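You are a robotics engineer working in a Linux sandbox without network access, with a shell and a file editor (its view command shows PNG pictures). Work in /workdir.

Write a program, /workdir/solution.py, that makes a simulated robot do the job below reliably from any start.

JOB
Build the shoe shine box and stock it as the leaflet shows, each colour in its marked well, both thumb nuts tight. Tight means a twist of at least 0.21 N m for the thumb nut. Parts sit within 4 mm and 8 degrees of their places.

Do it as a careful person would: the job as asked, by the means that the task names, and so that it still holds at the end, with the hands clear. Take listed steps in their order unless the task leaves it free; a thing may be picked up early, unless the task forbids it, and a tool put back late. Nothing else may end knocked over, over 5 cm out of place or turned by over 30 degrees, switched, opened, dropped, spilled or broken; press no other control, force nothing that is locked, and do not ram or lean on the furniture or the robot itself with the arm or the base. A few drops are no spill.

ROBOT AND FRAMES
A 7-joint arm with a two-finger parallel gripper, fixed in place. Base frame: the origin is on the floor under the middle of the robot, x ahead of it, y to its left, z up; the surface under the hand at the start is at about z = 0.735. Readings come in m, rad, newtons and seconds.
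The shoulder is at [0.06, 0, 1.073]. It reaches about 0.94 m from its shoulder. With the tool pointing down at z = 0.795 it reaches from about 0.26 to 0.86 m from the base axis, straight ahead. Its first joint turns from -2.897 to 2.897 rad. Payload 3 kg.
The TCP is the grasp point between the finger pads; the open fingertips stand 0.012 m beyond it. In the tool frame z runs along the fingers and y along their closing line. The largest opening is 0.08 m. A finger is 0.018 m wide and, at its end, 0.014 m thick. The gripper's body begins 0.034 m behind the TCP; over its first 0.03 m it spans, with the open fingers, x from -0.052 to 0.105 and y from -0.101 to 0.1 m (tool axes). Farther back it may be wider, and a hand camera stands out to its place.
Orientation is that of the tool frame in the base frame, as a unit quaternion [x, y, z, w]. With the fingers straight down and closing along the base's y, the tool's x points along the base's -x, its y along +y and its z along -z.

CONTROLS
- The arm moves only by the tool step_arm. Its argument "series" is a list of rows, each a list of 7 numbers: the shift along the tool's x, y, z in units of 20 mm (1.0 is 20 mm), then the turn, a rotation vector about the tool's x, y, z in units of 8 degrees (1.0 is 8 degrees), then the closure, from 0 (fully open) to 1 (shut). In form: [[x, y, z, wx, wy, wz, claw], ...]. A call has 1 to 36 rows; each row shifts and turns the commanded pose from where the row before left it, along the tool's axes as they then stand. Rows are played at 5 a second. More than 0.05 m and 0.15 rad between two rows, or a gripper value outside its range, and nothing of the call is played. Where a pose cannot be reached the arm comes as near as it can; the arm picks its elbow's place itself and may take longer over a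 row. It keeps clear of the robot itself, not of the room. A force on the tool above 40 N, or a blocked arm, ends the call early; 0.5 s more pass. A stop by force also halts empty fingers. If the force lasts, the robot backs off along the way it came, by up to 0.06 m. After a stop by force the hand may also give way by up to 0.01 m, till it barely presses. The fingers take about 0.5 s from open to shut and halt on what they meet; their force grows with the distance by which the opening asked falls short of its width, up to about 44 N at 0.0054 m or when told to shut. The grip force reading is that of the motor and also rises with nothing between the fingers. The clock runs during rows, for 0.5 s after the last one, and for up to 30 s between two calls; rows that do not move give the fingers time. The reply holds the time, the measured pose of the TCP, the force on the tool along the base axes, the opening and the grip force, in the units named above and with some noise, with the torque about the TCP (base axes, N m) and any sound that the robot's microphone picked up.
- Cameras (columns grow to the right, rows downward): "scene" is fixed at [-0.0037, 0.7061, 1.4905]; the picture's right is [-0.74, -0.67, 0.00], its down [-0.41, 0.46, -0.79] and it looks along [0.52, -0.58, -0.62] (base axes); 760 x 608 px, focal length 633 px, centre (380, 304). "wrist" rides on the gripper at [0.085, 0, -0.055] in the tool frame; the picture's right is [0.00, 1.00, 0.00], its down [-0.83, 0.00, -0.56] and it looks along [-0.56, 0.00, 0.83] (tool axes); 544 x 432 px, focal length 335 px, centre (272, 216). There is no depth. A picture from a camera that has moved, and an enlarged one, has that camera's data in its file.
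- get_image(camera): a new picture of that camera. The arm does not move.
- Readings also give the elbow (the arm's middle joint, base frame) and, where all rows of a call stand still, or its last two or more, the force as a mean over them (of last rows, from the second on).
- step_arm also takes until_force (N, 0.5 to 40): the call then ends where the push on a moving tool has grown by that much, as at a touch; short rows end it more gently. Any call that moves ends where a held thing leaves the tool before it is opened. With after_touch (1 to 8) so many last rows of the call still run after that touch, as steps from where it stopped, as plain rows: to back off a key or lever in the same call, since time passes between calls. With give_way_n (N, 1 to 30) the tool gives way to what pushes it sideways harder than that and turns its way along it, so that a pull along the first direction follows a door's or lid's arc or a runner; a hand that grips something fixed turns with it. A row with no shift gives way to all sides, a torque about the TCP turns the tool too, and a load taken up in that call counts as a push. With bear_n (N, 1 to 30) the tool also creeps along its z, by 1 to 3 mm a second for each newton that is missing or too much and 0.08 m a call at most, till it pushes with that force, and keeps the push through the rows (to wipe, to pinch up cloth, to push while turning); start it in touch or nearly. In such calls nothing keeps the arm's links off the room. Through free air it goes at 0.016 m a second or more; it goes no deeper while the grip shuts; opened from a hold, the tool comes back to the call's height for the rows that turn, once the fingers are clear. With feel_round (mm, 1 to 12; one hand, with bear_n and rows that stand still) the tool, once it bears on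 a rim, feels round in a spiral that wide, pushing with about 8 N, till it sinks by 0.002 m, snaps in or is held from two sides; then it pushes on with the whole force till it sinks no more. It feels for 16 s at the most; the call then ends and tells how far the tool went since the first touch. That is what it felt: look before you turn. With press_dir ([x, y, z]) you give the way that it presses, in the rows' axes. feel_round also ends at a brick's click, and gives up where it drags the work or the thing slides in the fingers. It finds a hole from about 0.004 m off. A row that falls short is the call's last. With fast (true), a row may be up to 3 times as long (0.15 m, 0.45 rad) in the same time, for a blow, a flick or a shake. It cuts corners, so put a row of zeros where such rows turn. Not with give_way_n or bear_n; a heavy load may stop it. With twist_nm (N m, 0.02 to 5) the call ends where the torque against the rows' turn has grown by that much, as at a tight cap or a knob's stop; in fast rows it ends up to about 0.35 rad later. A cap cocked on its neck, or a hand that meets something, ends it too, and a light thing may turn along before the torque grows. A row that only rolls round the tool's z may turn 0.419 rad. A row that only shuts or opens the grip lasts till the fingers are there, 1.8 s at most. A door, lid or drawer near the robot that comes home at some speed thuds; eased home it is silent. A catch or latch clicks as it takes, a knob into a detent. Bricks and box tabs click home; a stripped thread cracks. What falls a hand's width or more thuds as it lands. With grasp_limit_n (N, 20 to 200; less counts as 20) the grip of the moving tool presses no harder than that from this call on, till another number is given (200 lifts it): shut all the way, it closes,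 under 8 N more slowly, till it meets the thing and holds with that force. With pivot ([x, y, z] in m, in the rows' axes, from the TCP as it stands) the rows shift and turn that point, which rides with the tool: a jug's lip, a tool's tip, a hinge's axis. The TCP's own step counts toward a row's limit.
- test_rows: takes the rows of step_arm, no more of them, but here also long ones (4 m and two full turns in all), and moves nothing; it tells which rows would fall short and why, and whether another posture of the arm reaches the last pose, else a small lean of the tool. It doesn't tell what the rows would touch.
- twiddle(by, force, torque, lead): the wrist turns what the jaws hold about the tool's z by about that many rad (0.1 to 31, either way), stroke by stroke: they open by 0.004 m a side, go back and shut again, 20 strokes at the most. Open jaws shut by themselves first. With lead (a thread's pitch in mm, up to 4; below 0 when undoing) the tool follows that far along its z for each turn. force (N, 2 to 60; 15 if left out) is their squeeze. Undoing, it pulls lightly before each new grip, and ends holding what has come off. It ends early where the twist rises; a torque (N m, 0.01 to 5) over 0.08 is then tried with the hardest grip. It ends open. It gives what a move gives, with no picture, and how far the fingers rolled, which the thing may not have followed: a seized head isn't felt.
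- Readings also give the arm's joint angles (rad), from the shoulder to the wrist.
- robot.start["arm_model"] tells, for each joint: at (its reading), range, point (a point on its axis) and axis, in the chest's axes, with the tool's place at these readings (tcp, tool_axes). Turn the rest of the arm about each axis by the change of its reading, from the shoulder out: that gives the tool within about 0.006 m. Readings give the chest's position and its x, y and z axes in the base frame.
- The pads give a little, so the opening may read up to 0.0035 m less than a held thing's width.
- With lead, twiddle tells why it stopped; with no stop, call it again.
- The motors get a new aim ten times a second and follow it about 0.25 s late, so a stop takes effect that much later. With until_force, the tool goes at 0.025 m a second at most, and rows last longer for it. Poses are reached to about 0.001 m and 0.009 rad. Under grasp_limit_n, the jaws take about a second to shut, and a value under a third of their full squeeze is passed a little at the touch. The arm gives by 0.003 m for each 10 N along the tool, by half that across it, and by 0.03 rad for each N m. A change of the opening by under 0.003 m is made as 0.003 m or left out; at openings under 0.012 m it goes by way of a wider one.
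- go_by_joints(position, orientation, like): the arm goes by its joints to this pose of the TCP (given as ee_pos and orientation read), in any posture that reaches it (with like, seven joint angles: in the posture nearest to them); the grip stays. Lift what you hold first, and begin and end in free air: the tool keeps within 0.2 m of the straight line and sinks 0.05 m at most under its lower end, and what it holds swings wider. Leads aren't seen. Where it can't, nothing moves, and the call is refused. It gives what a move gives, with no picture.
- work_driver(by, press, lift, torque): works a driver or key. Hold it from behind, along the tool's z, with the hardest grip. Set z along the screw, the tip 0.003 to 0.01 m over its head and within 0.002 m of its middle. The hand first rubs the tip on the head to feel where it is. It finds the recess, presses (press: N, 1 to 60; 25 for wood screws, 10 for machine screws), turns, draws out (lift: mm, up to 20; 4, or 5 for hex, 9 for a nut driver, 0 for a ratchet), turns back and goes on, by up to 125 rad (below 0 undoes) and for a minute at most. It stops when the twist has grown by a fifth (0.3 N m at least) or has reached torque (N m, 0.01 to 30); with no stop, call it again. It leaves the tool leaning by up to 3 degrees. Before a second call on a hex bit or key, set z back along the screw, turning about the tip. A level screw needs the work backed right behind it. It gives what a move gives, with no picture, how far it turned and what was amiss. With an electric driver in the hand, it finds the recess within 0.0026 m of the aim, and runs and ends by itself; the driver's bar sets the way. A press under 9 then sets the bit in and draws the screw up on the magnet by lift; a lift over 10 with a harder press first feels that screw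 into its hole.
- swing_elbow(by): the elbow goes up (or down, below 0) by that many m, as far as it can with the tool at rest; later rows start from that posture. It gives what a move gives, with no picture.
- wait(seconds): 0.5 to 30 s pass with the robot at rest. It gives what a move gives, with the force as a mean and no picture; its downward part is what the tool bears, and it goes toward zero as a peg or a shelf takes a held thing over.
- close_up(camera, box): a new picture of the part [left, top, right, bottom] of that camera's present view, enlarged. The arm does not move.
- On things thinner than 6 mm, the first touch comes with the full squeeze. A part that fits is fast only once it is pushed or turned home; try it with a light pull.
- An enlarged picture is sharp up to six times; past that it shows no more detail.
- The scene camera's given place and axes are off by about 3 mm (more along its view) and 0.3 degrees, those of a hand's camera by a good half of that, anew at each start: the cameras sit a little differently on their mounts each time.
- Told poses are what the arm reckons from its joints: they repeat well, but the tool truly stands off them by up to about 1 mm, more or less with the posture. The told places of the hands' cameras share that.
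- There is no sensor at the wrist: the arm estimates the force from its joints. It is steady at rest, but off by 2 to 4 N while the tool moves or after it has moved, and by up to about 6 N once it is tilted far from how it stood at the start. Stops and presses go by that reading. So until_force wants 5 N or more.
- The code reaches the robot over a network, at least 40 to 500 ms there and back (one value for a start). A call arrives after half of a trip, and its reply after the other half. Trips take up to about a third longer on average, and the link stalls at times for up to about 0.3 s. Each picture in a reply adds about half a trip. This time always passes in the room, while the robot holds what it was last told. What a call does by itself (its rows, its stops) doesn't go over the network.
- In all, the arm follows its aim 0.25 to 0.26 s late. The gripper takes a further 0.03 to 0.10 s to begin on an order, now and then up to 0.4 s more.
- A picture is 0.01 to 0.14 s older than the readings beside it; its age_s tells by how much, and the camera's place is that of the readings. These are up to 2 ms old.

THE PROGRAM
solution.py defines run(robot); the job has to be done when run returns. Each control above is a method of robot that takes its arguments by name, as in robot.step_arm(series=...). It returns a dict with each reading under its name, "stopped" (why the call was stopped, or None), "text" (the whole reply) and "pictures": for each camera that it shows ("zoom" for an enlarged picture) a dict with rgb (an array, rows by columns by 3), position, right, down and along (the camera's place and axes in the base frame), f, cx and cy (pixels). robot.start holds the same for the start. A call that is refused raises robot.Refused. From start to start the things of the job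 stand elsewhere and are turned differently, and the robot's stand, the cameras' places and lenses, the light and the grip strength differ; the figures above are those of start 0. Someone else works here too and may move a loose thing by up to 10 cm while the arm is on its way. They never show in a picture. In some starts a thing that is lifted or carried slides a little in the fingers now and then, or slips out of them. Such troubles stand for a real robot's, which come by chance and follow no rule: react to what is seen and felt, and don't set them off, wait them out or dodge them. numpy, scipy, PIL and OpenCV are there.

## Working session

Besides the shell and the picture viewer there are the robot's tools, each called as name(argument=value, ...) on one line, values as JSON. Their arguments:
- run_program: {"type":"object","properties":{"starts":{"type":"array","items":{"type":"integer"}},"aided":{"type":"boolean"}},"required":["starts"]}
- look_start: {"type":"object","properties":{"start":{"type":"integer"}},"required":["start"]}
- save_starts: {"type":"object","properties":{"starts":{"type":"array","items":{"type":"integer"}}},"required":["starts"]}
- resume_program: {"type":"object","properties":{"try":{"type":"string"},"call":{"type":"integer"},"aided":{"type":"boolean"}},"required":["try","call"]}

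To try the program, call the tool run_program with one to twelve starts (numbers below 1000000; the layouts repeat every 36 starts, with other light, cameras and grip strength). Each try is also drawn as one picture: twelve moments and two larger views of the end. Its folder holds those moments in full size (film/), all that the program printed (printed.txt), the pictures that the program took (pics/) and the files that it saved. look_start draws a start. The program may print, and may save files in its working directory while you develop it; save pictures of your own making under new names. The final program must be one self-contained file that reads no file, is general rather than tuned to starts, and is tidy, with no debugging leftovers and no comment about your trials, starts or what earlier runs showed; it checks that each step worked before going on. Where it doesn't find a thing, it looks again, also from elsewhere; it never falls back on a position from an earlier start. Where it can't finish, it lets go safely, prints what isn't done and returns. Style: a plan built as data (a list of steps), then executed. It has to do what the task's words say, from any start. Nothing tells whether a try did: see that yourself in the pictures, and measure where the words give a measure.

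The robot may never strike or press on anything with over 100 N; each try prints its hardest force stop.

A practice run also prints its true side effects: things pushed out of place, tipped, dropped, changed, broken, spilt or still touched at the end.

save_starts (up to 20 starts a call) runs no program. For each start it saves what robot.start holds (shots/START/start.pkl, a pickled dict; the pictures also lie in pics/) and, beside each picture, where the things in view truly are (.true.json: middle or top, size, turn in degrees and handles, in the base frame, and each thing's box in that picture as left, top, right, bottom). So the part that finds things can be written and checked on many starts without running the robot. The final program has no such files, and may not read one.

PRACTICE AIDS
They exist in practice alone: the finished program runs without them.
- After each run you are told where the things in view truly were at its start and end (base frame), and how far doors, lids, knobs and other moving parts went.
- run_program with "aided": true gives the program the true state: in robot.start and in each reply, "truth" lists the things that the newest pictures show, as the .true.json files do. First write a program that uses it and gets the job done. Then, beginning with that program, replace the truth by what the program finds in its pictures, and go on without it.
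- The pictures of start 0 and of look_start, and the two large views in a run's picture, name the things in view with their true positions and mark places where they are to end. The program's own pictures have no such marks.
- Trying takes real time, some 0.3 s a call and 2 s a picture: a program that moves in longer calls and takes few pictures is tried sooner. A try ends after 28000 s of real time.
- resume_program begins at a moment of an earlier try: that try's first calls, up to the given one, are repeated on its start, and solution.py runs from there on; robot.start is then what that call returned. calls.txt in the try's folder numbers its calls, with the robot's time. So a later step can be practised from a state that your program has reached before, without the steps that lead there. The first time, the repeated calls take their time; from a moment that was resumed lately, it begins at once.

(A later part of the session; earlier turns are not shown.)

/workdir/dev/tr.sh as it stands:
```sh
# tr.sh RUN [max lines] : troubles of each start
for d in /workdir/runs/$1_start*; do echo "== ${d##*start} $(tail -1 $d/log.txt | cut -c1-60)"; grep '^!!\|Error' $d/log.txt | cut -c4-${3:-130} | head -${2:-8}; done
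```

run_program(starts=[1,14,20,25,2,15,3,7,10,16,50,61], aided=true)

```text
start 1: the program ran to its end; ended at 326 s after 181 calls; force stops 0; side effects: none; picture: runs/027_start1/film.png
truly, at the start (base frame, m): shine box base middle [0.366, 0.459, 0.818], turned -40.0 degrees; green end panel middle [0.049, 0.746, 0.805], turned 43.0 degrees; red side panel middle [0.215, 0.685, 0.769], turned 43.0 degrees; green end panel middle [0.164, 0.854, 0.805], turned 43.0 degrees; red side panel middle [0.245, 0.652, 0.769], turned 43.0 degrees; yellow divider middle [0.187, 0.714, 0.769], turned 43.0 degrees; foot rest middle [0.146, 0.758, 0.762], turned 43.0 degrees; black polish tin middle [0.579, 0.084, 0.753], turned 29.0 degrees; black dauber middle [0.713, 0.146, 0.779], turned -135.0 degrees; brown polish tin middle [0.529, 0.206, 0.753], turned 140.0 degrees; brown dauber middle [0.537, 0.33, 0.787], turned -168.0 degrees; cream polish tin middle [0.431, 0.183, 0.75], turned 46.0 degrees; cream dauber middle [0.785, 0.171, 0.746], turned -135.0 degrees; blue bottle middle [0.658, 0.197, 0.789], turned 62.0 degrees; white bottle middle [0.727, 0.439, 0.75], turned -47.0 degrees; thumb nut middle [0.571, 0.27, 0.751], turned -68.0 degrees
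truly, at the end (base frame, m): shine box base middle [0.363, 0.46, 0.818], turned -40.0 degrees; green end panel middle [0.049, 0.746, 0.805], turned 43.0 degrees; red side panel middle [0.314, 0.407, 0.802], turned -40.0 degrees; green end panel middle [0.164, 0.854, 0.805], turned 43.0 degrees; red side panel middle [0.41, 0.515, 0.775], turned 140.0 degrees; yellow divider middle [0.187, 0.714, 0.769], turned 43.0 degrees; foot rest middle [0.146, 0.758, 0.762], turned 43.0 degrees; black polish tin middle [0.579, 0.084, 0.753], turned 29.0 degrees; black dauber middle [0.713, 0.146, 0.779], turned -135.0 degrees; brown polish tin middle [0.529, 0.206, 0.753], turned 140.0 degrees; brown dauber middle [0.537, 0.33, 0.787], turned -168.0 degrees; cream polish tin middle [0.431, 0.183, 0.75], turned 46.0 degrees; cream dauber middle [0.785, 0.171, 0.746], turned -135.0 degrees; blue bottle middle [0.658, 0.197, 0.789], turned 62.0 degrees; white bottle middle [0.727, 0.439, 0.75], turned -47.0 degrees; thumb nut middle [0.571, 0.27, 0.751], turned -68.0 degrees
done 11 of 23

start 14: the program ran to its end; ended at 825 s after 465 calls; force stops 0; side effects: none; picture: runs/027_start14/film.png
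truly, at the start (base frame, m): shine box base middle [0.485, 0.307, 0.818], turned -46.0 degrees; green end panel middle [0.128, 0.555, 0.805], turned 41.0 degrees; red side panel middle [0.292, 0.489, 0.769], turned 41.0 degrees; green end panel middle [0.247, 0.66, 0.805], turned 41.0 degrees; red side panel middle [0.322, 0.455, 0.769], turned 41.0 degrees; yellow divider middle [0.266, 0.519, 0.769], turned 41.0 degrees; foot rest middle [0.226, 0.564, 0.762], turned 41.0 degrees; black polish tin middle [0.763, -0.078, 0.752], turned 113.0 degrees; black dauber middle [0.782, 0.037, 0.787], turned -73.0 degrees; brown polish tin middle [0.761, 0.197, 0.753], turned -69.0 degrees; brown dauber middle [0.899, 0.086, 0.787], turned -19.0 degrees; cream polish tin middle [0.643, -0.014, 0.753], turned -45.0 degrees; cream dauber middle [0.687, -0.142, 0.779], turned -8.0 degrees; blue bottle middle [0.62, 0.201, 0.762], turned -16.0 degrees; white bottle middle [0.783, 0.127, 0.789], turned 179.0 degrees; thumb nut middle [0.581, 0.098, 0.751], turned -2.0 degrees
truly, at the end (base frame, m): shine box base middle [0.485, 0.307, 0.818], turned -46.0 degrees; green end panel middle [0.129, 0.554, 0.805], turned 41.0 degrees; red side panel middle [0.433, 0.257, 0.775], turned -47.0 degrees; green end panel middle [0.246, 0.657, 0.805], turned 42.0 degrees; red side panel middle [0.537, 0.356, 0.775], turned 134.0 degrees; yellow divider middle [0.485, 0.307, 0.775], turned 44.0 degrees; foot rest middle [0.227, 0.563, 0.762], turned 41.0 degrees; black polish tin middle [0.763, -0.079, 0.752], turned 113.0 degrees; black dauber middle [0.782, 0.037, 0.787], turned -73.0 degrees; brown polish tin middle [0.761, 0.197, 0.753], turned -69.0 degrees; brown dauber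 middle [0.899, 0.086, 0.787], turned -19.0 degrees; cream polish tin middle [0.643, -0.014, 0.753], turned -45.0 degrees; cream dauber middle [0.687, -0.142, 0.779], turned -8.0 degrees; blue bottle middle [0.636, 0.186, 0.759], turned 38.0 degrees; white bottle middle [0.783, 0.127, 0.789], turned 179.0 degrees; thumb nut middle [0.581, 0.098, 0.751], turned -2.0 degrees
done 13 of 23

start 20: the program ran to its end; ended at 1179 s after 564 calls; force stops 0; side effects: none; picture: runs/027_start20/film.png
truly, at the start (base frame, m): shine box base middle [0.467, 0.342, 0.818], turned -42.0 degrees; green end panel middle [0.101, 0.579, 0.805], turned 45.0 degrees; red side panel middle [0.269, 0.523, 0.769], turned 45.0 degrees; green end panel middle [0.213, 0.691, 0.805], turned 45.0 degrees; red side panel middle [0.314, 0.457, 0.761], turned -135.0 degrees; yellow divider middle [0.24, 0.552, 0.769], turned 45.0 degrees; foot rest middle [0.198, 0.594, 0.762], turned 45.0 degrees; black polish tin middle [0.653, -0.109, 0.75], turned 149.0 degrees; black dauber middle [0.711, 0.266, 0.787], turned 70.0 degrees; brown polish tin middle [0.743, 0.042, 0.753], turned -43.0 degrees; brown dauber middle [0.814, 0.107, 0.787], turned -114.0 degrees; cream polish tin middle [0.619, 0.007, 0.753], turned -45.0 degrees; cream dauber middle [0.709, 0.187, 0.787], turned -41.0 degrees; blue bottle middle [0.612, 0.173, 0.789], turned -137.0 degrees; white bottle middle [0.937, 0.157, 0.75], turned 135.0 degrees; thumb nut middle [0.549, 0.061, 0.751], turned -135.0 degrees
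truly, at the end (base frame, m): shine box base middle [0.466, 0.342, 0.818], turned -42.0 degrees; green end panel middle [0.574, 0.245, 0.811], turned 48.0 degrees; red side panel middle [0.418, 0.288, 0.775], turned -42.0 degrees; green end panel middle [0.357, 0.437, 0.811], turned -132.0 degrees; red side panel middle [0.514, 0.396, 0.775], turned 138.0 degrees; yellow divider middle [0.466, 0.342, 0.775], turned 48.0 degrees; foot rest middle [0.466, 0.342, 0.883], turned -42.0 degrees; black polish tin middle [0.653, -0.109, 0.75], turned 149.0 degrees; black dauber middle [0.711, 0.266, 0.787], turned 70.0 degrees; brown polish tin middle [0.743, 0.042, 0.753], turned -43.0 degrees; brown dauber middle [0.814, 0.107, 0.787], turned -114.0 degrees; cream polish tin middle [0.619, 0.007, 0.753], turned -45.0 degrees; cream dauber middle [0.709, 0.187, 0.787], turned -41.0 degrees; blue bottle middle [0.612, 0.173, 0.789], turned -137.0 degrees; white bottle middle [0.937, 0.157, 0.75], turned 135.0 degrees; thumb nut middle [0.375, 0.422, 0.894], turned -81.0 degrees
done 23 of 23

start 25: the program ran to its end; ended at 1004 s after 483 calls; force stops 0; side effects: none; picture: runs/027_start25/film.png
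truly, at the start (base frame, m): shine box base middle [0.384, 0.421, 0.818], turned -41.0 degrees; green end panel middle [0.01, 0.639, 0.805], turned 47.0 degrees; red side panel middle [0.179, 0.589, 0.769], turned 47.0 degrees; green end panel middle [0.118, 0.754, 0.805], turned 47.0 degrees; red side panel middle [0.212, 0.558, 0.769], turned 47.0 degrees; yellow divider middle [0.15, 0.616, 0.769], turned 47.0 degrees; foot rest middle [0.106, 0.657, 0.762], turned 47.0 degrees; black polish tin middle [0.49, 0.108, 0.753], turned -9.0 degrees; black dauber middle [0.615, 0.026, 0.787], turned 96.0 degrees; brown polish tin middle [0.799, 0.165, 0.751], turned -33.0 degrees; brown dauber middle [0.693, 0.064, 0.787], turned 148.0 degrees; cream polish tin middle [0.582, 0.189, 0.753], turned -141.0 degrees; cream dauber middle [0.703, 0.276, 0.787], turned 26.0 degrees; blue bottle middle [0.674, 0.423, 0.75], turned 142.0 degrees; white bottle middle [0.544, 0.329, 0.759], turned 64.0 degrees; thumb nut middle [0.767, 0.266, 0.751], turned 58.0 degrees
truly, at the end (base frame, m): shine box base middle [0.384, 0.422, 0.818], turned -41.0 degrees; green end panel middle [0.01, 0.639, 0.805], turned 47.0 degrees; red side panel middle [0.336, 0.368, 0.775], turned -41.0 degrees; green end panel middle [0.122, 0.758, 0.805], turned 47.0 degrees; red side panel middle [0.432, 0.476, 0.775], turned 139.0 degrees; yellow divider middle [0.384, 0.423, 0.775], turned 49.0 degrees; foot rest middle [0.106, 0.657, 0.762], turned 47.0 degrees; black polish tin middle [0.49, 0.108, 0.753], turned -9.0 degrees; black dauber middle [0.615, 0.026, 0.787], turned 96.0 degrees; brown polish tin middle [0.799, 0.165, 0.751], turned -33.0 degrees; brown dauber middle [0.693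, 0.064, 0.787], turned 148.0 degrees; cream polish tin middle [0.582, 0.189, 0.753], turned -141.0 degrees; cream dauber middle [0.703, 0.275, 0.787], turned 26.0 degrees; blue bottle middle [0.674, 0.423, 0.75], turned 142.0 degrees; white bottle middle [0.551, 0.323, 0.759], turned 51.0 degrees; thumb nut middle [0.767, 0.266, 0.751], turned 58.0 degrees
done 13 of 23

start 2: the program ran to its end; ended at 1033 s after 485 calls; force stops 0; side effects: none; picture: runs/027_start2/film.png
truly, at the start (base frame, m): shine box base middle [0.507, 0.344, 0.818], turned -45.0 degrees; green end panel middle [0.134, 0.621, 0.805], turned 48.0 degrees; red side panel middle [0.304, 0.572, 0.769], turned 48.0 degrees; green end panel middle [0.241, 0.737, 0.805], turned 48.0 degrees; red side panel middle [0.373, 0.511, 0.761], turned -133.0 degrees; yellow divider middle [0.275, 0.6, 0.769], turned 48.0 degrees; foot rest middle [0.231, 0.64, 0.762], turned 48.0 degrees; black polish tin middle [0.851, 0.073, 0.752], turned 33.0 degrees; black dauber middle [0.757, 0.221, 0.787], turned 27.0 degrees; brown polish tin middle [0.801, 0.26, 0.753], turned 179.0 degrees; brown dauber middle [0.631, 0.193, 0.787], turned -145.0 degrees; cream polish tin middle [0.623, 0.042, 0.753], turned 65.0 degrees; cream dauber middle [0.869, 0.132, 0.787], turned 123.0 degrees; blue bottle middle [0.705, 0.109, 0.789], turned -21.0 degrees; white bottle middle [0.727, -0.017, 0.789], turned 83.0 degrees; thumb nut middle [0.772, 0.118, 0.751], turned 67.0 degrees
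truly, at the end (base frame, m): shine box base middle [0.506, 0.343, 0.818], turned -45.0 degrees; green end panel middle [0.608, 0.24, 0.811], turned 45.0 degrees; red side panel middle [0.454, 0.292, 0.775], turned -45.0 degrees; green end panel middle [0.404, 0.446, 0.811], turned 44.0 degrees; red side panel middle [0.557, 0.394, 0.775], turned 135.0 degrees; yellow divider middle [0.506, 0.343, 0.775], turned 45.0 degrees; foot rest middle [0.506, 0.343, 0.883], turned -45.0 degrees; black polish tin middle [0.851, 0.073, 0.752], turned 33.0 degrees; black dauber middle [0.757, 0.221, 0.787], turned 27.0 degrees; brown polish tin middle [0.801, 0.26, 0.753], turned 179.0 degrees; brown dauber middle [0.631, 0.193, 0.787], turned -145.0 degrees; cream polish tin middle [0.623, 0.042, 0.753], turned 65.0 degrees; cream dauber middle [0.869, 0.132, 0.787], turned 123.0 degrees; blue bottle middle [0.705, 0.109, 0.789], turned -21.0 degrees; thumb nut middle [0.592, 0.256, 0.894], turned -38.0 degrees; thumb nut middle [0.42, 0.43, 0.894], turned -10.0 degrees
done 23 of 23

start 15: the program ran to its end; ended at 262 s after 161 calls; force stops 0; side effects: none; picture: runs/027_start15/film.png
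truly, at the start (base frame, m): shine box base middle [0.403, 0.346, 0.818], turned -45.0 degrees; green end panel middle [0.038, 0.572, 0.805], turned 48.0 degrees; red side panel middle [0.208, 0.524, 0.769], turned 48.0 degrees; green end panel middle [0.145, 0.689, 0.805], turned 48.0 degrees; red side panel middle [0.3, 0.489, 0.761], turned 45.0 degrees; yellow divider middle [0.179, 0.551, 0.769], turned 48.0 degrees; foot rest middle [0.135, 0.591, 0.762], turned 48.0 degrees; black polish tin middle [0.601, -0.086, 0.753], turned -132.0 degrees; black dauber middle [0.657, 0.099, 0.787], turned -145.0 degrees; brown polish tin middle [0.531, 0.166, 0.753], turned -6.0 degrees; brown dauber middle [0.596, 0.133, 0.787], turned -44.0 degrees; cream polish tin middle [0.594, 0.001, 0.753], turned 56.0 degrees; cream dauber middle [0.784, 0.173, 0.787], turned -127.0 degrees; blue bottle middle [0.707, 0.158, 0.789], turned -142.0 degrees; white bottle middle [0.603, 0.298, 0.75], turned 40.0 degrees; thumb nut middle [0.477, 0.112, 0.751], turned 179.0 degrees
truly, at the end (base frame, m): shine box base middle [0.403, 0.346, 0.818], turned -45.0 degrees; green end panel middle [0.038, 0.572, 0.805], turned 48.0 degrees; red side panel middle [0.208, 0.524, 0.769], turned 48.0 degrees; green end panel middle [0.145, 0.689, 0.805], turned 48.0 degrees; red side panel middle [0.3, 0.489, 0.761], turned 45.0 degrees; yellow divider middle [0.179, 0.551, 0.769], turned 48.0 degrees; foot rest middle [0.135, 0.591, 0.762], turned 48.0 degrees; black polish tin middle [0.601, -0.086, 0.753], turned -132.0 degrees; black dauber middle [0.657, 0.099, 0.787], turned -145.0 degrees; brown polish tin middle [0.531, 0.166, 0.753], turned -6.0 degrees; brown dauber middle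 [0.596, 0.133, 0.787], turned -44.0 degrees; cream polish tin middle [0.594, 0.001, 0.753], turned 56.0 degrees; cream dauber middle [0.784, 0.173, 0.787], turned -127.0 degrees; blue bottle middle [0.707, 0.158, 0.789], turned -142.0 degrees; white bottle middle [0.603, 0.298, 0.75], turned 40.0 degrees; thumb nut middle [0.477, 0.112, 0.751], turned 179.0 degrees
done 10 of 23

start 3: the program ran to its end; ended at 1217 s after 598 calls; force stops 0; side effects: none; picture: runs/027_start3/film.png
truly, at the start (base frame, m): shine box base middle [0.509, 0.385, 0.818], turned -42.0 degrees; green end panel middle [0.153, 0.633, 0.805], turned 43.0 degrees; red side panel middle [0.318, 0.57, 0.769], turned 43.0 degrees; green end panel middle [0.27, 0.74, 0.805], turned 43.0 degrees; red side panel middle [0.349, 0.537, 0.769], turned 43.0 degrees; yellow divider middle [0.291, 0.6, 0.769], turned 43.0 degrees; foot rest middle [0.251, 0.644, 0.762], turned 43.0 degrees; black polish tin middle [0.798, 0.052, 0.753], turned 132.0 degrees; black dauber middle [0.732, 0.286, 0.787], turned 88.0 degrees; brown polish tin middle [0.592, 0.063, 0.753], turned 73.0 degrees; brown dauber middle [0.863, 0.087, 0.779], turned 66.0 degrees; cream polish tin middle [0.682, 0.079, 0.753], turned -166.0 degrees; cream dauber middle [0.87, 0.144, 0.787], turned -164.0 degrees; blue bottle middle [0.568, 0.153, 0.789], turned 102.0 degrees; white bottle middle [0.825, 0.194, 0.789], turned -55.0 degrees; thumb nut middle [0.665, 0.232, 0.751], turned -143.0 degrees
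truly, at the end (base frame, m): shine box base middle [0.508, 0.382, 0.818], turned -42.0 degrees; green end panel middle [0.401, 0.479, 0.811], turned 48.0 degrees; red side panel middle [0.46, 0.329, 0.775], turned -42.0 degrees; green end panel middle [0.615, 0.284, 0.811], turned -132.0 degrees; red side panel middle [0.556, 0.435, 0.775], turned 138.0 degrees; yellow divider middle [0.508, 0.382, 0.775], turned 48.0 degrees; foot rest middle [0.508, 0.382, 0.883], turned -42.0 degrees; black polish tin middle [0.798, 0.052, 0.753], turned 132.0 degrees; black dauber middle [0.701, -0.014, 0.787], turned 57.0 degrees; brown polish tin middle [0.592, 0.063, 0.753], turned 73.0 degrees; brown dauber middle [0.863, 0.087, 0.779], turned 66.0 degrees; cream polish tin middle [0.682, 0.079, 0.753], turned -166.0 degrees; cream dauber middle [0.87, 0.144, 0.787], turned -164.0 degrees; blue bottle middle [0.568, 0.153, 0.789], turned 102.0 degrees; white bottle middle [0.825, 0.194, 0.789], turned -55.0 degrees; thumb nut middle [0.599, 0.3, 0.894], turned 19.0 degrees
done 23 of 23

start 7: the program ran to its end; ended at 438 s after 285 calls; force stops 0; side effects: shine rest on the floor; picture: runs/027_start7/film.png
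truly, at the start (base frame, m): shine box base middle [0.492, 0.359, 0.818], turned -32.0 degrees; green end panel middle [0.13, 0.627, 0.805], turned 41.0 degrees; red side panel middle [0.294, 0.56, 0.769], turned 41.0 degrees; green end panel middle [0.249, 0.731, 0.805], turned 41.0 degrees; red side panel middle [0.324, 0.526, 0.769], turned 41.0 degrees; yellow divider middle [0.268, 0.59, 0.769], turned 41.0 degrees; foot rest middle [0.228, 0.635, 0.762], turned 41.0 degrees; black polish tin middle [0.781, 0.007, 0.752], turned 172.0 degrees; black dauber middle [0.677, 0.196, 0.787], turned 143.0 degrees; brown polish tin middle [0.684, -0.045, 0.753], turned 66.0 degrees; brown dauber middle [0.902, 0.171, 0.787], turned 26.0 degrees; cream polish tin middle [0.619, 0.034, 0.753], turned -176.0 degrees; cream dauber middle [0.572, 0.091, 0.787], turned -120.0 degrees; blue bottle middle [0.718, 0.274, 0.789], turned -179.0 degrees; white bottle middle [0.811, 0.206, 0.789], turned -9.0 degrees; thumb nut middle [0.858, 0.119, 0.751], turned -29.0 degrees
truly, at the end (base frame, m): shine box base middle [0.492, 0.359, 0.818], turned -32.0 degrees; green end panel middle [0.369, 0.436, 0.811], turned 58.0 degrees; red side panel middle [0.454, 0.297, 0.775], turned -32.0 degrees; green end panel middle [0.614, 0.281, 0.811], turned -122.0 degrees; red side panel middle [0.53, 0.42, 0.775], turned 148.0 degrees; yellow divider middle [0.492, 0.358, 0.775], turned 58.0 degrees; foot rest middle [0.274, -0.064, 0.042], turned -66.0 degrees; black polish tin middle [0.781, 0.007, 0.752], turned 172.0 degrees; black dauber middle [0.677, 0.196, 0.787], turned 143.0 degrees; brown polish tin middle [0.684, -0.045, 0.753], turned 66.0 degrees; brown dauber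 middle [0.902, 0.171, 0.787], turned 26.0 degrees; cream polish tin middle [0.619, 0.034, 0.753], turned -176.0 degrees; cream dauber middle [0.572, 0.091, 0.787], turned -120.0 degrees; blue bottle middle [0.718, 0.274, 0.789], turned -179.0 degrees; white bottle middle [0.811, 0.206, 0.789], turned -9.0 degrees; thumb nut middle [0.858, 0.119, 0.751], turned -29.0 degrees
truly, parts that move: light switch rocker turns from -7 (shut) to 7 (open) degrees: 7 at the start, 7 to 7 on the way, 7 at the end
CRASH
done 16 of 23

start 10: the program ran to its end; ended at 1116 s after 556 calls; force stops 0; side effects: none; picture: runs/027_start10/film.png
truly, at the start (base frame, m): shine box base middle [0.45, 0.392, 0.818], turned -42.0 degrees; green end panel middle [0.059, 0.616, 0.805], turned 44.0 degrees; red side panel middle [0.226, 0.559, 0.769], turned 44.0 degrees; green end panel middle [0.171, 0.727, 0.805], turned 44.0 degrees; red side panel middle [0.257, 0.526, 0.769], turned 44.0 degrees; yellow divider middle [0.198, 0.587, 0.769], turned 44.0 degrees; foot rest middle [0.156, 0.63, 0.762], turned 44.0 degrees; black polish tin middle [0.594, -0.034, 0.753], turned 104.0 degrees; black dauber middle [0.564, 0.209, 0.787], turned -99.0 degrees; brown polish tin middle [0.458, 0.09, 0.751], turned 132.0 degrees; brown dauber middle [0.747, 0.152, 0.787], turned 160.0 degrees; cream polish tin middle [0.804, 0.182, 0.753], turned -173.0 degrees; cream dauber middle [0.643, 0.287, 0.787], turned 130.0 degrees; blue bottle middle [0.767, 0.09, 0.789], turned 141.0 degrees; white bottle middle [0.671, 0.053, 0.789], turned 146.0 degrees; thumb nut middle [0.699, 0.335, 0.744], turned 168.0 degrees
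truly, at the end (base frame, m): shine box base middle [0.445, 0.392, 0.818], turned -43.0 degrees; green end panel middle [0.339, 0.491, 0.811], turned 47.0 degrees; red side panel middle [0.397, 0.339, 0.775], turned -43.0 degrees; green end panel middle [0.553, 0.295, 0.811], turned -133.0 degrees; red side panel middle [0.494, 0.446, 0.775], turned 137.0 degrees; yellow divider middle [0.446, 0.393, 0.775], turned 48.0 degrees; foot rest middle [0.446, 0.393, 0.883], turned -42.0 degrees; black polish tin middle [0.594, -0.034, 0.753], turned 104.0 degrees; black dauber middle [0.564, 0.209, 0.787], turned -99.0 degrees; brown polish tin middle [0.458, 0.09, 0.751], turned 132.0 degrees; brown dauber middle [0.747, 0.152, 0.787], turned 160.0 degrees; cream polish tin middle [0.804, 0.182, 0.753], turned -173.0 degrees; cream dauber middle [0.643, 0.287, 0.787], turned 130.0 degrees; blue bottle middle [0.767, 0.09, 0.789], turned 141.0 degrees; white bottle middle [0.671, 0.053, 0.789], turned 146.0 degrees; thumb nut middle [0.356, 0.475, 0.894], turned 165.0 degrees
done 23 of 23

start 16: the program ran to its end; ended at 457 s after 266 calls; force stops 0; side effects: none; picture: runs/027_start16/film.png
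truly, at the start (base frame, m): shine box base middle [0.413, 0.423, 0.818], turned -56.0 degrees; green end panel middle [0.07, 0.699, 0.805], turned 46.0 degrees; red side panel middle [0.239, 0.645, 0.769], turned 46.0 degrees; green end panel middle [0.181, 0.812, 0.805], turned 46.0 degrees; red side panel middle [0.271, 0.614, 0.769], turned 46.0 degrees; yellow divider middle [0.21, 0.673, 0.769], turned 46.0 degrees; foot rest middle [0.167, 0.715, 0.762], turned 46.0 degrees; black polish tin middle [0.813, 0.177, 0.751], turned 118.0 degrees; black dauber middle [0.66, 0.174, 0.787], turned -5.0 degrees; brown polish tin middle [0.523, 0.209, 0.753], turned -34.0 degrees; brown dauber middle [0.608, 0.013, 0.779], turned -48.0 degrees; cream polish tin middle [0.688, 0.412, 0.752], turned 158.0 degrees; cream dauber middle [0.602, 0.147, 0.787], turned 117.0 degrees; blue bottle middle [0.732, 0.307, 0.789], turned -140.0 degrees; white bottle middle [0.776, 0.227, 0.789], turned -155.0 degrees; thumb nut middle [0.666, 0.318, 0.751], turned -61.0 degrees
truly, at the end (base frame, m): shine box base middle [0.413, 0.421, 0.818], turned -56.0 degrees; green end panel middle [0.07, 0.699, 0.805], turned 46.0 degrees; red side panel middle [0.354, 0.38, 0.775], turned -56.0 degrees; green end panel middle [0.181, 0.812, 0.805], turned 46.0 degrees; red side panel middle [0.473, 0.462, 0.775], turned 124.0 degrees; yellow divider middle [0.356, 0.562, 0.759], turned -53.0 degrees; foot rest middle [0.167, 0.715, 0.762], turned 46.0 degrees; black polish tin middle [0.813, 0.177, 0.751], turned 118.0 degrees; black dauber middle [0.66, 0.174, 0.787], turned -5.0 degrees; brown polish tin middle [0.523, 0.209, 0.753], turned -34.0 degrees; brown dauber middle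 [0.608, 0.013, 0.779], turned -48.0 degrees; cream polish tin middle [0.688, 0.412, 0.752], turned 158.0 degrees; cream dauber middle [0.602, 0.147, 0.787], turned 117.0 degrees; blue bottle middle [0.732, 0.307, 0.789], turned -140.0 degrees; white bottle middle [0.776, 0.227, 0.789], turned -155.0 degrees; thumb nut middle [0.666, 0.318, 0.751], turned -61.0 degrees
done 12 of 23

start 50: the program ran to its end; ended at 535 s after 250 calls; force stops 0; side effects: none; picture: runs/027_start50/film.png
truly, at the start (base frame, m): shine box base middle [0.485, 0.307, 0.818], turned -46.0 degrees; green end panel middle [0.128, 0.555, 0.805], turned 41.0 degrees; red side panel middle [0.292, 0.489, 0.769], turned 41.0 degrees; green end panel middle [0.247, 0.66, 0.805], turned 41.0 degrees; red side panel middle [0.322, 0.455, 0.769], turned 41.0 degrees; yellow divider middle [0.266, 0.519, 0.769], turned 41.0 degrees; foot rest middle [0.226, 0.564, 0.762], turned 41.0 degrees; black polish tin middle [0.763, -0.078, 0.752], turned 113.0 degrees; black dauber middle [0.782, 0.037, 0.787], turned -73.0 degrees; brown polish tin middle [0.761, 0.197, 0.753], turned -69.0 degrees; brown dauber middle [0.899, 0.086, 0.787], turned -19.0 degrees; cream polish tin middle [0.643, -0.014, 0.753], turned -45.0 degrees; cream dauber middle [0.687, -0.142, 0.779], turned -8.0 degrees; blue bottle middle [0.62, 0.201, 0.762], turned -16.0 degrees; white bottle middle [0.783, 0.127, 0.789], turned 179.0 degrees; thumb nut middle [0.581, 0.098, 0.751], turned -2.0 degrees
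truly, at the end (base frame, m): shine box base middle [0.47, 0.285, 0.834], turned -47.0 degrees; green end panel middle [0.128, 0.555, 0.805], turned 41.0 degrees; red side panel middle [0.292, 0.489, 0.769], turned 41.0 degrees; green end panel middle [0.247, 0.66, 0.805], turned 41.0 degrees; red side panel middle [0.56, 0.369, 0.742], turned 134.0 degrees; yellow divider middle [0.266, 0.519, 0.769], turned 41.0 degrees; foot rest middle [0.226, 0.564, 0.762], turned 41.0 degrees; black polish tin middle [0.763, -0.079, 0.752], turned 113.0 degrees; black dauber middle [0.782, 0.037, 0.787], turned -73.0 degrees; brown polish tin middle [0.761, 0.196, 0.753], turned -69.0 degrees; brown dauber middle [0.9, 0.086, 0.787], turned -19.0 degrees; cream polish tin middle [0.644, -0.014, 0.753], turned -45.0 degrees; cream dauber middle [0.687, -0.142, 0.779], turned -8.0 degrees; blue bottle middle [0.557, 0.143, 0.75], turned 59.0 degrees; white bottle middle [0.783, 0.126, 0.789], turned 179.0 degrees; thumb nut middle [0.58, 0.088, 0.751], turned -17.0 degrees
done 11 of 23

start 61: the program ran to its end; ended at 681 s after 359 calls; force stops 0; side effects: none; picture: runs/027_start61/film.png
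truly, at the start (base frame, m): shine box base middle [0.384, 0.421, 0.818], turned -41.0 degrees; green end panel middle [0.01, 0.639, 0.805], turned 47.0 degrees; red side panel middle [0.179, 0.589, 0.769], turned 47.0 degrees; green end panel middle [0.118, 0.754, 0.805], turned 47.0 degrees; red side panel middle [0.212, 0.558, 0.769], turned 47.0 degrees; yellow divider middle [0.15, 0.616, 0.769], turned 47.0 degrees; foot rest middle [0.106, 0.657, 0.762], turned 47.0 degrees; black polish tin middle [0.49, 0.108, 0.753], turned -9.0 degrees; black dauber middle [0.615, 0.026, 0.787], turned 96.0 degrees; brown polish tin middle [0.799, 0.166, 0.751], turned -33.0 degrees; brown dauber middle [0.693, 0.064, 0.787], turned 148.0 degrees; cream polish tin middle [0.582, 0.189, 0.753], turned -141.0 degrees; cream dauber middle [0.703, 0.276, 0.787], turned 26.0 degrees; blue bottle middle [0.674, 0.423, 0.75], turned 142.0 degrees; white bottle middle [0.544, 0.329, 0.759], turned 64.0 degrees; thumb nut middle [0.767, 0.266, 0.751], turned 58.0 degrees
truly, at the end (base frame, m): shine box base middle [0.385, 0.421, 0.818], turned -41.0 degrees; green end panel middle [0.05, 0.611, 0.789], turned 44.0 degrees; red side panel middle [0.337, 0.367, 0.775], turned -41.0 degrees; green end panel middle [0.115, 0.752, 0.805], turned 47.0 degrees; red side panel middle [0.432, 0.476, 0.775], turned 139.0 degrees; yellow divider middle [0.384, 0.421, 0.775], turned 49.0 degrees; foot rest middle [0.106, 0.657, 0.762], turned 47.0 degrees; black polish tin middle [0.49, 0.108, 0.753], turned -9.0 degrees; black dauber middle [0.615, 0.026, 0.787], turned 96.0 degrees; brown polish tin middle [0.799, 0.165, 0.751], turned -33.0 degrees; brown dauber middle [0.693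, 0.064, 0.787], turned 148.0 degrees; cream polish tin middle [0.582, 0.189, 0.753], turned -141.0 degrees; cream dauber middle [0.703, 0.276, 0.787], turned 26.0 degrees; blue bottle middle [0.674, 0.423, 0.75], turned 142.0 degrees; white bottle middle [0.551, 0.324, 0.759], turned 52.0 degrees; thumb nut middle [0.767, 0.266, 0.751], turned 58.0 degrees
done 13 of 23
```

```bash
cd /workdir && sh dev/tr.sh 027 7 150; tail -12 runs/027_start7/log.txt | cut -c1-200
```

```text
== 1 done 11 of 23
#100 lost red side panel near [0.21 0.68 0.89]
#100 the near side panel, cleats inward: the red side panel has left the fingers
#145 the near side panel, cleats inward: the red side panel stops 21 mm over its seat
#162 the near side panel, cleats inward: the red side panel stops 22 mm over its seat
#165 the near side panel, cleats inward: the red side panel can't be set down as it is held
#168 the near side panel, cleats inward: the red side panel can't be set down as it is held
#170 the near side panel, cleats inward: the red side panel can't be set down as it is held
== 10 done 23 of 23
#138 the near side panel, cleats inward: the red side panel does not sit right
#556 The box is built and stocked, and both nuts are tight.
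== 14 done 13 of 23
#103 lost red side panel near [0.28 0.47 0.77]
#103 the near side panel, cleats inward: the fingers closed to 14 mm on the red side panel
#230 an end panel into its slots: the green end panel stops 19 mm over its seat
#246 an end panel into its slots: the green end panel stops 19 mm over its seat
#290 an end panel into its slots: the green end panel stops 20 mm over its seat
#308 an end panel into its slots: the green end panel stops 20 mm over its seat
#356 an end panel into its slots: the green end panel stops 20 mm over its seat
== 15 done 10 of 23
#55 set aside red side panel
#61 the far side panel, cleats inward: there is no place to set the red side panel aside
#69 set aside red side panel
#75 the far side panel, cleats inward: there is no place to set the red side panel aside
#83 set aside red side panel
#89 the far side panel, cleats inward: there is no place to set the red side panel aside
#97 set aside red side panel
== 16 done 12 of 23
#120 the near side panel, cleats inward: the red side panel stops 23 mm over its seat
#157 lost yellow divider near [0.38 0.51 0.96]
#157 the divider between the cleats: the yellow divider has left the fingers
#174 set aside yellow divider
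#180 the divider between the cleats: there is no way to take the yellow divider
#188 set aside yellow divider
#194 the divider between the cleats: there is no way to take the yellow divider
== 2 done 23 of 23
#485 The box is built and stocked, and both nuts are tight.
== 20 done 23 of 23
#183 lost green end panel near [0.21 0.69 0.83]
#183 an end panel into its slots: the green end panel has left the fingers
#319 the foot rest onto the studs: the wooden foot rest stops 5 mm over its seat
#435 lost yellow thumb nut near [0.83 0.05 0.78]
#435 a thumb nut onto its stud: the yellow thumb nut has left the fingers
#564 The box is built and stocked, and both nuts are tight.
== 25 done 13 of 23
#83 the far side panel, cleats inward: the red side panel stops 20 mm over its seat
#124 lost red side panel near [0.18 0.59 0.8 ]
#124 the near side panel, cleats inward: the red side panel has left the fingers
#242 an end panel into its slots: the green end panel stops 19 mm over its seat
#261 an end panel into its slots: the green end panel stops 19 mm over its seat
#309 an end panel into its slots: the green end panel stops 19 mm over its seat
#326 an end panel into its slots: the green end panel stops 19 mm over its seat
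== 3 done 23 of 23
#130 the near side panel, cleats inward: the red side panel stops 21 mm over its seat
#157 the near side panel, cleats inward: the red side panel stops 32 mm over its seat
#283 an end panel into its slots: the green end panel stops 43 mm over its seat
#470 set aside yellow thumb nut
#476 set aside black dauber
#598 The box is built and stocked, and both nuts are tight.
== 50 done 11 of 23
#130 the near side panel, cleats inward: the base was not where it had been
#147 the near side panel, cleats inward: the red side panel stops 16 mm over its seat
#165 the near side panel, cleats inward: the red side panel stops 15 mm over its seat
#181 the near side panel, cleats inward: the red side panel stops 15 mm over its seat
#197 the near side panel, cleats inward: the red side panel stops 15 mm over its seat
#213 the near side panel, cleats inward: the red side panel stops 12 mm over its seat
#229 the near side panel, cleats inward: the red side panel stops 14 mm over its seat
== 61 done 13 of 23
#201 an end panel into its slots: the green end panel stops 19 mm over its seat
#219 an end panel into its slots: the green end panel stops 19 mm over its seat
#268 an end panel into its slots: the green end panel stops 19 mm over its seat
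#286 an end panel into its slots: the green end panel stops 18 mm over its seat
#293 lost green end panel near [0.12 0.76 0.83]
#293 an end panel into its slots: the green end panel has left the fingers
#328 an end panel into its slots: the green end panel stops 20 mm over its seat
== 7 done 16 of 23
#274 lost wooden foot rest near [0.48 0.34 0.94]
#274 the foot rest onto the studs: the wooden foot rest has left the fingers
Error: 'wooden'
    ~~~~~~~~~^^^^^^^^^^^^^^^^^^^^^^^
  File "solution.py", line 904, in identify
    found = [find for thing in {(t.kind, t.paint): t for t in wanted}.values() for find in finds(survey, thing, known)]
                                                                                           ~~~~~^^^^^^^^^^^^^^^^^^^^^^
  File "solution.py", line 886, in finds
    spots = survey.spots(kind.shape, paint, 40)
  File "solution.py", line 713, in spots
    image, shown = sample(paints[paint], pixels).astype(np.float32), sample(clear, pixels)
                          ~~~~~~^^^^^^^
KeyError: 'wooden'

done 16 of 23
```

```bash
cd /workdir && sed -n '/^STEP 11/,/^STEP 12/p' runs/027_start3/log.txt | cut -c1-190 | head -70
```

```text
STEP 11  the near side panel, cleats inward call 87 cpu 40
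   #93 refit red side panel q0.70 n435 [0.0 0.2 0.0 | 0.34 0.00 -0.01] tilt 0
   #93 locate red side panel q0.70 n435 [0.0 0.2 0.0 | 0.34 0.00 -0.01] tilt 0
   #93 refit red side panel q0.70 n434 [0.1 -0.2 0.0 | 0.00 0.00 -0.00] tilt 0
   #93 take red side panel cost 0.6 gap 22 hold [-24.0 0.0 39.0 | 0.00 -0.00 0.00] tool z [-0. -0. -1.]
   #97 refit red side panel q0.80 n142 [1.4 -0.3 -2.4 | -0.14 -0.38 0.06] tilt 0
   #97 refit red side panel q0.73 n580 [-0.1 0.1 -0.0 | 0.27 0.12 0.03] tilt 0
   #99 refit red side panel q0.70 n98 [1.6 -0.1 -0.8 | -0.46 -0.67 0.01] tilt 1
   #99 refit red side panel q0.71 n677 [0.1 -0.0 -0.1 | -0.15 -0.05 -0.03] tilt 0
   T #102 held red side panel in tool [-24.8   2.6  14.2], believed [-24.   3.  13.] tilt 0
   #103 gap 7.8
   #105 load q0.76 n32 [0.0 -0.1 -0.0 | 0.00 -0.00 -0.01]
   #108 load q0.75 n32 [0.0 -0.0 -0.0 | 0.00 -0.00 -0.00]
   #108 base q0.79 n385 [0.2 0.3 0.7 | 0.04 -0.06 0.08]
   #110 load q0.73 n32 [0.0 0.0 -0.0 | 0.00 -0.00 -0.00]
   #110 base q0.79 n330 [-0.1 0.0 0.4 | 0.03 -0.14 0.02]
   #123 settled [0.2 -0.6 -0.2 | 0.11 -0.07 0.01]
   #124 stirred [1.0 -75.1 65.0 | -0.14 -0.37 -0.10] force [-1.2  0.6  2.1]
   #125 step_arm: stopped in row 13: the force on the tool changed by as much as was asked; the commanded pose now lies on the r [0.1, 1.5, -0.1] [-0.14, -0.12, 0.13]
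   T #125 held red side panel in tool [-26.    2.1   9. ], believed [-24.    2.9  13. ] tilt 11
   #126 stirred [0.6 -74.6 35.3 | -0.10 0.05 -0.13] force [-0.8 -1.1 -0.7]
   #127 step_arm: stopped in row 2: the force on the tool changed by as much as was asked; the commanded pose now lies on the ro [-0.7, 0.0, 0.0] [0.01, -0.3, -0.02]
   #128 stirred [0.5 -74.8 34.7 | -0.09 0.10 -0.24] force [-1.   0.2  6.9]
   #129 step_arm: stopped in row 3: the force on the tool changed by as much as was asked; the commanded pose now lies on the ro [0.2, -0.9, 2.5] [0.09, 0.1, -0.06]
   #130 stirred [0.4 -74.3 34.7 | -0.08 0.18 -0.01] force [-0.5  1.4  6.2]
!! #130 the near side panel, cleats inward: the red side panel stops 21 mm over its seat
   #133 load q0.77 n30 [8.3 -0.0 7.9 | 0.01 -13.60 -0.01]
   #136 load q0.76 n30 [0.0 -0.0 0.0 | 0.00 0.00 0.03]
   #136 base q0.79 n428 [0.5 0.1 -0.4 | 0.05 0.00 0.03]
   #138 load q0.69 n30 [0.0 -0.0 0.0 | 0.00 0.00 0.02]
   #138 base q0.78 n302 [-0.5 -0.1 0.3 | 0.00 -0.08 -0.04]
   #150 settled [0.2 -0.5 -0.1 | -0.13 -0.03 -0.04]
   #151 stirred [0.6 -75.3 63.9 | 0.17 -0.03 -0.08] force [ 0.5  0.8 -1.3]
   #152 step_arm: stopped in row 7: the force on the tool changed by as much as was asked; the commanded pose now lies on the ro [1.5, -2.3, 1.1] [0.21, 0.08, 0.01]
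   T #152 held red side panel in tool [-26.3   2.7  10.8], believed [-26.2   2.8   5.9] tilt 8
   #153 stirred [1.3 -75.1 49.6 | -0.24 0.51 -0.03] force [ 3.6 -3.5  2.3]
   #154 step_arm: stopped in row 3: the force on the tool changed by as much as was asked; the commanded pose now lies on the ro [1.5, -1.5, 4.5] [0.25, 0.19, 0.07]
   #155 stirred [0.9 -75.2 48.1 | -0.17 0.33 -0.07] force [ 4.4 -0.2  0.8]
   #156 step_arm: stopped in row 3: the force on the tool changed by as much as was asked; the commanded pose now lies on the ro [1.3, -1.8, 5.1] [0.27, 0.16, 0.06]
   #157 stirred [-0.3 -74.7 45.7 | -0.14 0.18 -0.08] force [ 1.8  1.5 -0.8]
!! #157 the near side panel, cleats inward: the red side panel stops 32 mm over its seat
   T #158 held red side panel in tool [-24.6   3.   12.4], believed [-26.2   2.8   5.9] tilt 11
   #160 load q0.79 n31 [-7.6 0.1 -3.6 | 0.01 9.75 0.03]
   #163 load q0.80 n31 [-0.0 0.0 0.0 | 0.00 -0.00 -0.03]
   #165 stirred [-263.1 12.8 19.3 | 0.09 0.36 83.82] force [-1.1 -3.3  1.7]
   #167 release at [-263.2 12.5 8.9 | 0.37 -0.07 83.97] force [ 0.6 -1.3  4.5]
   #176 refit red side panel q0.70 n436 [0.9 -0.0 -0.5 | 0.15 0.29 -0.17] tilt 0
   #176 locate red side panel q0.70 n436 [0.9 -0.0 -0.5 | 0.15 0.29 -0.17] tilt 0
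   #176 refit red side panel q0.70 n434 [0.0 -0.2 -0.0 | 0.00 0.00 0.00] tilt 0
   #176 take red side panel cost 0.6 gap 22 hold [-24.0 0.0 39.0 | 0.00 -0.00 0.00] tool z [-0. -0. -1.]
   #180 refit red side panel q0.82 n142 [1.2 -0.4 -2.8 | -0.16 -0.46 0.07] tilt 0
   #180 refit red side panel q0.72 n583 [-0.2 0.1 0.0 | 0.25 0.03 0.02] tilt 0
   #182 refit red side panel q0.71 n98 [1.3 -0.2 -1.0 | -0.49 -0.40 0.04] tilt 0
   #182 refit red side panel q0.72 n677 [0.0 -0.0 -0.2 | -0.11 -0.02 -0.01] tilt 0
   T #185 held red side panel in tool [-23.9   3.1  13.9], believed [-24.   3.  13.] tilt 0
   #186 gap 7.8
   #188 load q0.77 n32 [0.0 -0.1 0.0 | -0.00 -0.00 -0.01]
   #193 load q0.77 n32 [0.0 -0.0 0.0 | -0.00 -0.00 -0.00]
   #193 base q0.79 n389 [-0.2 0.0 -0.5 | 0.04 0.06 -0.09]
   #195 load q0.73 n32 [0.0 0.0 0.0 | 0.00 -0.00 -0.02]
   #195 base q0.80 n329 [-0.5 -0.0 0.2 | -0.02 -0.01 0.02]
   #201 settled [0.4 -0.0 0.3 | -0.14 -0.08 0.00]
   #202 stirred [-0.1 -75.1 65.2 | 0.26 -0.07 -0.12] force [-0.4  0.4 -0.1]
   #204 release at [-0.1 -75.0 14.1 | 0.10 0.02 -0.13] force [1.  0.1 2.5]
   #209 base q0.77 n570 [0.4 0.1 -0.0 | 0.05 0.01 -0.02]
   #209 refit red side panel q0.81 n174 [0.3 -1.1 -0.3 | -1.10 -0.06 0.00] tilt 1
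   #209 locate red side panel q0.81 n174 [0.3 -1.1 -0.3 | -1.10 -0.06 0.00] tilt 1
STEP 12  the divider between the cleats call 210 cpu 45
```

```bash
cd /workdir && sed -n '/^STEP 10/,/^STEP 11/p' runs/027_start25/log.txt | cut -c1-190 | head -32; echo; sed -n '/^STEP 11/,/^STEP 12/p' runs/027_start16/log.txt | cut -c1-190 | head -28
```

```text
STEP 10  the far side panel, cleats inward call 48 cpu 37
   #54 refit red side panel q0.71 n459 [-0.3 1.3 1.2 | 0.89 0.12 0.01] tilt 0
   #54 locate red side panel q0.71 n459 [-0.3 1.3 1.2 | 0.89 0.12 0.01] tilt 0
   #54 refit red side panel q0.70 n459 [-0.0 -0.1 0.0 | 0.00 -0.00 0.00] tilt 0
   #54 take red side panel cost 1.1 gap 22 hold [-24.5 0.0 46.0 | -15.69 0.00 179.32] tool z [ 0.12  0.13 -0.98]
   #58 refit red side panel q0.82 n176 [-1.6 0.1 -2.5 | 0.58 0.55 -0.01] tilt 1
   #58 refit red side panel q0.71 n579 [-0.1 0.1 0.2 | 0.38 -0.09 0.00] tilt 0
   #60 refit red side panel q0.72 n97 [-1.8 -0.3 -2.2 | -0.49 0.06 -0.05] tilt 0
   #60 refit red side panel q0.71 n679 [-0.2 -0.1 0.1 | -0.16 -0.03 -0.02] tilt 0
   T #63 held red side panel in tool [20.5 -3.1 24.3], believed [20.7 -3.  23.9] tilt 0
   #64 gap 7.8
   #66 load q0.68 n60 [-1.6 0.0 -1.5 | 0.00 0.71 0.09]
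   #71 load q0.72 n60 [0.0 0.0 -0.0 | -0.00 0.00 0.05]
   #71 base q0.78 n442 [-0.0 -0.2 -0.8 | 0.07 -0.03 -0.00]
   #73 load q0.64 n60 [0.0 0.0 0.0 | -0.00 0.00 0.04]
   #73 base q0.79 n377 [-0.1 -0.2 0.4 | 0.10 0.07 -0.03]
   #76 settled [0.4 0.0 -0.1 | 0.06 -0.03 0.01]
   #77 stirred [-0.6 74.9 63.8 | 0.01 0.17 179.87] force [1.3 0.5 0.7]
   #78 step_arm: stopped in row 10: the force on the tool changed by as much as was asked; the commanded pose now lies on the r [1.6, -0.4, 0.5] [-0.15, 0.1, -0.02]
   T #78 held red side panel in tool [22.9 -3.4 21.4], believed [19.1 -3.1 25.2] tilt 8
   #79 stirred [0.9 75.5 41.3 | -0.52 0.54 -179.95] force [3.2 0.1 0.1]
   #80 step_arm: stopped in row 5: the force on the tool changed by as much as was asked; the commanded pose now lies on the ro [-0.9, 0.3, -1.2] [-0.13, -0.01, 0.0]
   #81 stirred [-0.3 74.8 35.3 | -0.37 0.21 -179.84] force [ 0.9 -0.6 -0.3]
   #82 step_arm: stopped in row 2: the force on the tool changed by as much as was asked; the commanded pose now lies on the ro [1.6, -1.2, 0.8] [0.06, 0.29, 0.05]
   T #82 held red side panel in tool [24.5 -3.  19.6], believed [19.1 -3.1 25.2] tilt 11
   #83 stirred [0.4 75.1 34.1 | 0.06 -0.01 -179.79] force [ 0.7 -2.   6.2]
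!! #83 the far side panel, cleats inward: the red side panel stops 20 mm over its seat
   #86 load q0.74 n61 [8.1 -0.0 6.0 | -0.06 -10.81 0.03]
   #89 load q0.73 n61 [-0.0 -0.0 0.0 | 0.00 0.00 0.01]
   #89 base q0.78 n380 [-0.9 0.4 -0.3 | -0.01 -0.03 0.19]
   #91 load q0.66 n61 [-0.0 0.0 0.0 | 0.00 -0.00 0.02]
   #91 base q0.78 n341 [0.1 -0.5 0.4 | 0.03 0.03 0.01]

STEP 11  the near side panel, cleats inward call 85 cpu 39
   #91 refit red side panel q0.77 n427 [0.2 0.2 -0.3 | 0.20 -0.01 -0.02] tilt 0
   #91 locate red side panel q0.77 n427 [0.2 0.2 -0.3 | 0.20 -0.01 -0.02] tilt 0
   #91 refit red side panel q0.77 n428 [-0.0 -0.2 -0.0 | 0.00 -0.00 0.00] tilt 0
   #91 take red side panel cost 0.9 gap 22 hold [-24.0 -0.0 39.0 | 0.00 -0.00 180.00] tool z [-0. -0. -1.]
   #95 refit red side panel q0.77 n110 [-2.7 0.2 -5.5 | -0.08 1.13 0.03] tilt 1
   #95 refit red side panel q0.76 n535 [0.0 0.1 -0.1 | 0.14 -0.11 -0.03] tilt 0
   #97 refit red side panel q0.80 n99 [-0.9 0.0 -1.5 | -0.39 0.26 0.01] tilt 0
   #97 refit red side panel q0.75 n633 [-0.0 0.0 -0.3 | -0.22 0.10 0.04] tilt 0
   T #100 held red side panel in tool [23.8 -2.7 12.7], believed [24. -3. 13.] tilt 0
   #101 gap 7.6
   #103 load q0.75 n55 [-1.7 0.2 -1.2 | 0.00 1.04 0.07]
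   #106 load q0.73 n55 [-0.0 -0.1 0.0 | 0.00 -0.00 0.04]
   #106 base q0.87 n317 [0.1 0.2 0.3 | 0.05 -0.07 -0.01]
   #108 load q0.74 n55 [-0.0 0.0 0.0 | 0.00 -0.00 0.01]
   #108 base q0.85 n307 [-0.0 0.0 0.2 | -0.02 -0.03 0.01]
   #113 settled [0.3 0.1 0.3 | -0.15 -0.06 -0.05]
   #114 stirred [0.1 -75.7 64.8 | -0.10 0.10 0.03] force [-3.7 -0.6  0. ]
   #115 step_arm: stopped in row 11: the force on the tool changed by as much as was asked; the commanded pose now lies on the r [-3.8, 1.3, 3.5] [-0.17, 0.06, -0.02]
   T #115 held red side panel in tool [24.9 -3.3 10.5], believed [22.8 -3.1 14.2] tilt 8
   #116 stirred [0.4 -75.8 40.7 | 0.10 -0.66 0.11] force [-2.2  1.2  3.3]
   #117 step_arm: stopped in row 3: the force on the tool changed by as much as was asked; the commanded pose now lies on the ro [-2.6, 2.2, 2.5] [-0.26, -0.37, -0.19]
   #118 stirred [0.5 -75.6 37.8 | -0.05 -0.73 0.09] force [-2.2  1.6  4.5]
   #119 step_arm: stopped in row 3: the force on the tool changed by as much as was asked; the commanded pose now lies on the ro [-3.3, -0.3, 4.0] [-0.24, -0.37, -0.28]
   T #119 held red side panel in tool [25.3 -2.9  8.7], believed [22.8 -3.1 14.2] tilt 10
   #120 stirred [1.2 -75.5 36.7 | -0.08 -0.81 0.17] force [-1.   0.   3.2]
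!! #120 the near side panel, cleats inward: the red side panel stops 23 mm over its seat
   #123 load q0.76 n49 [6.0 0.0 4.6 | -0.02 -10.77 -0.00]
```

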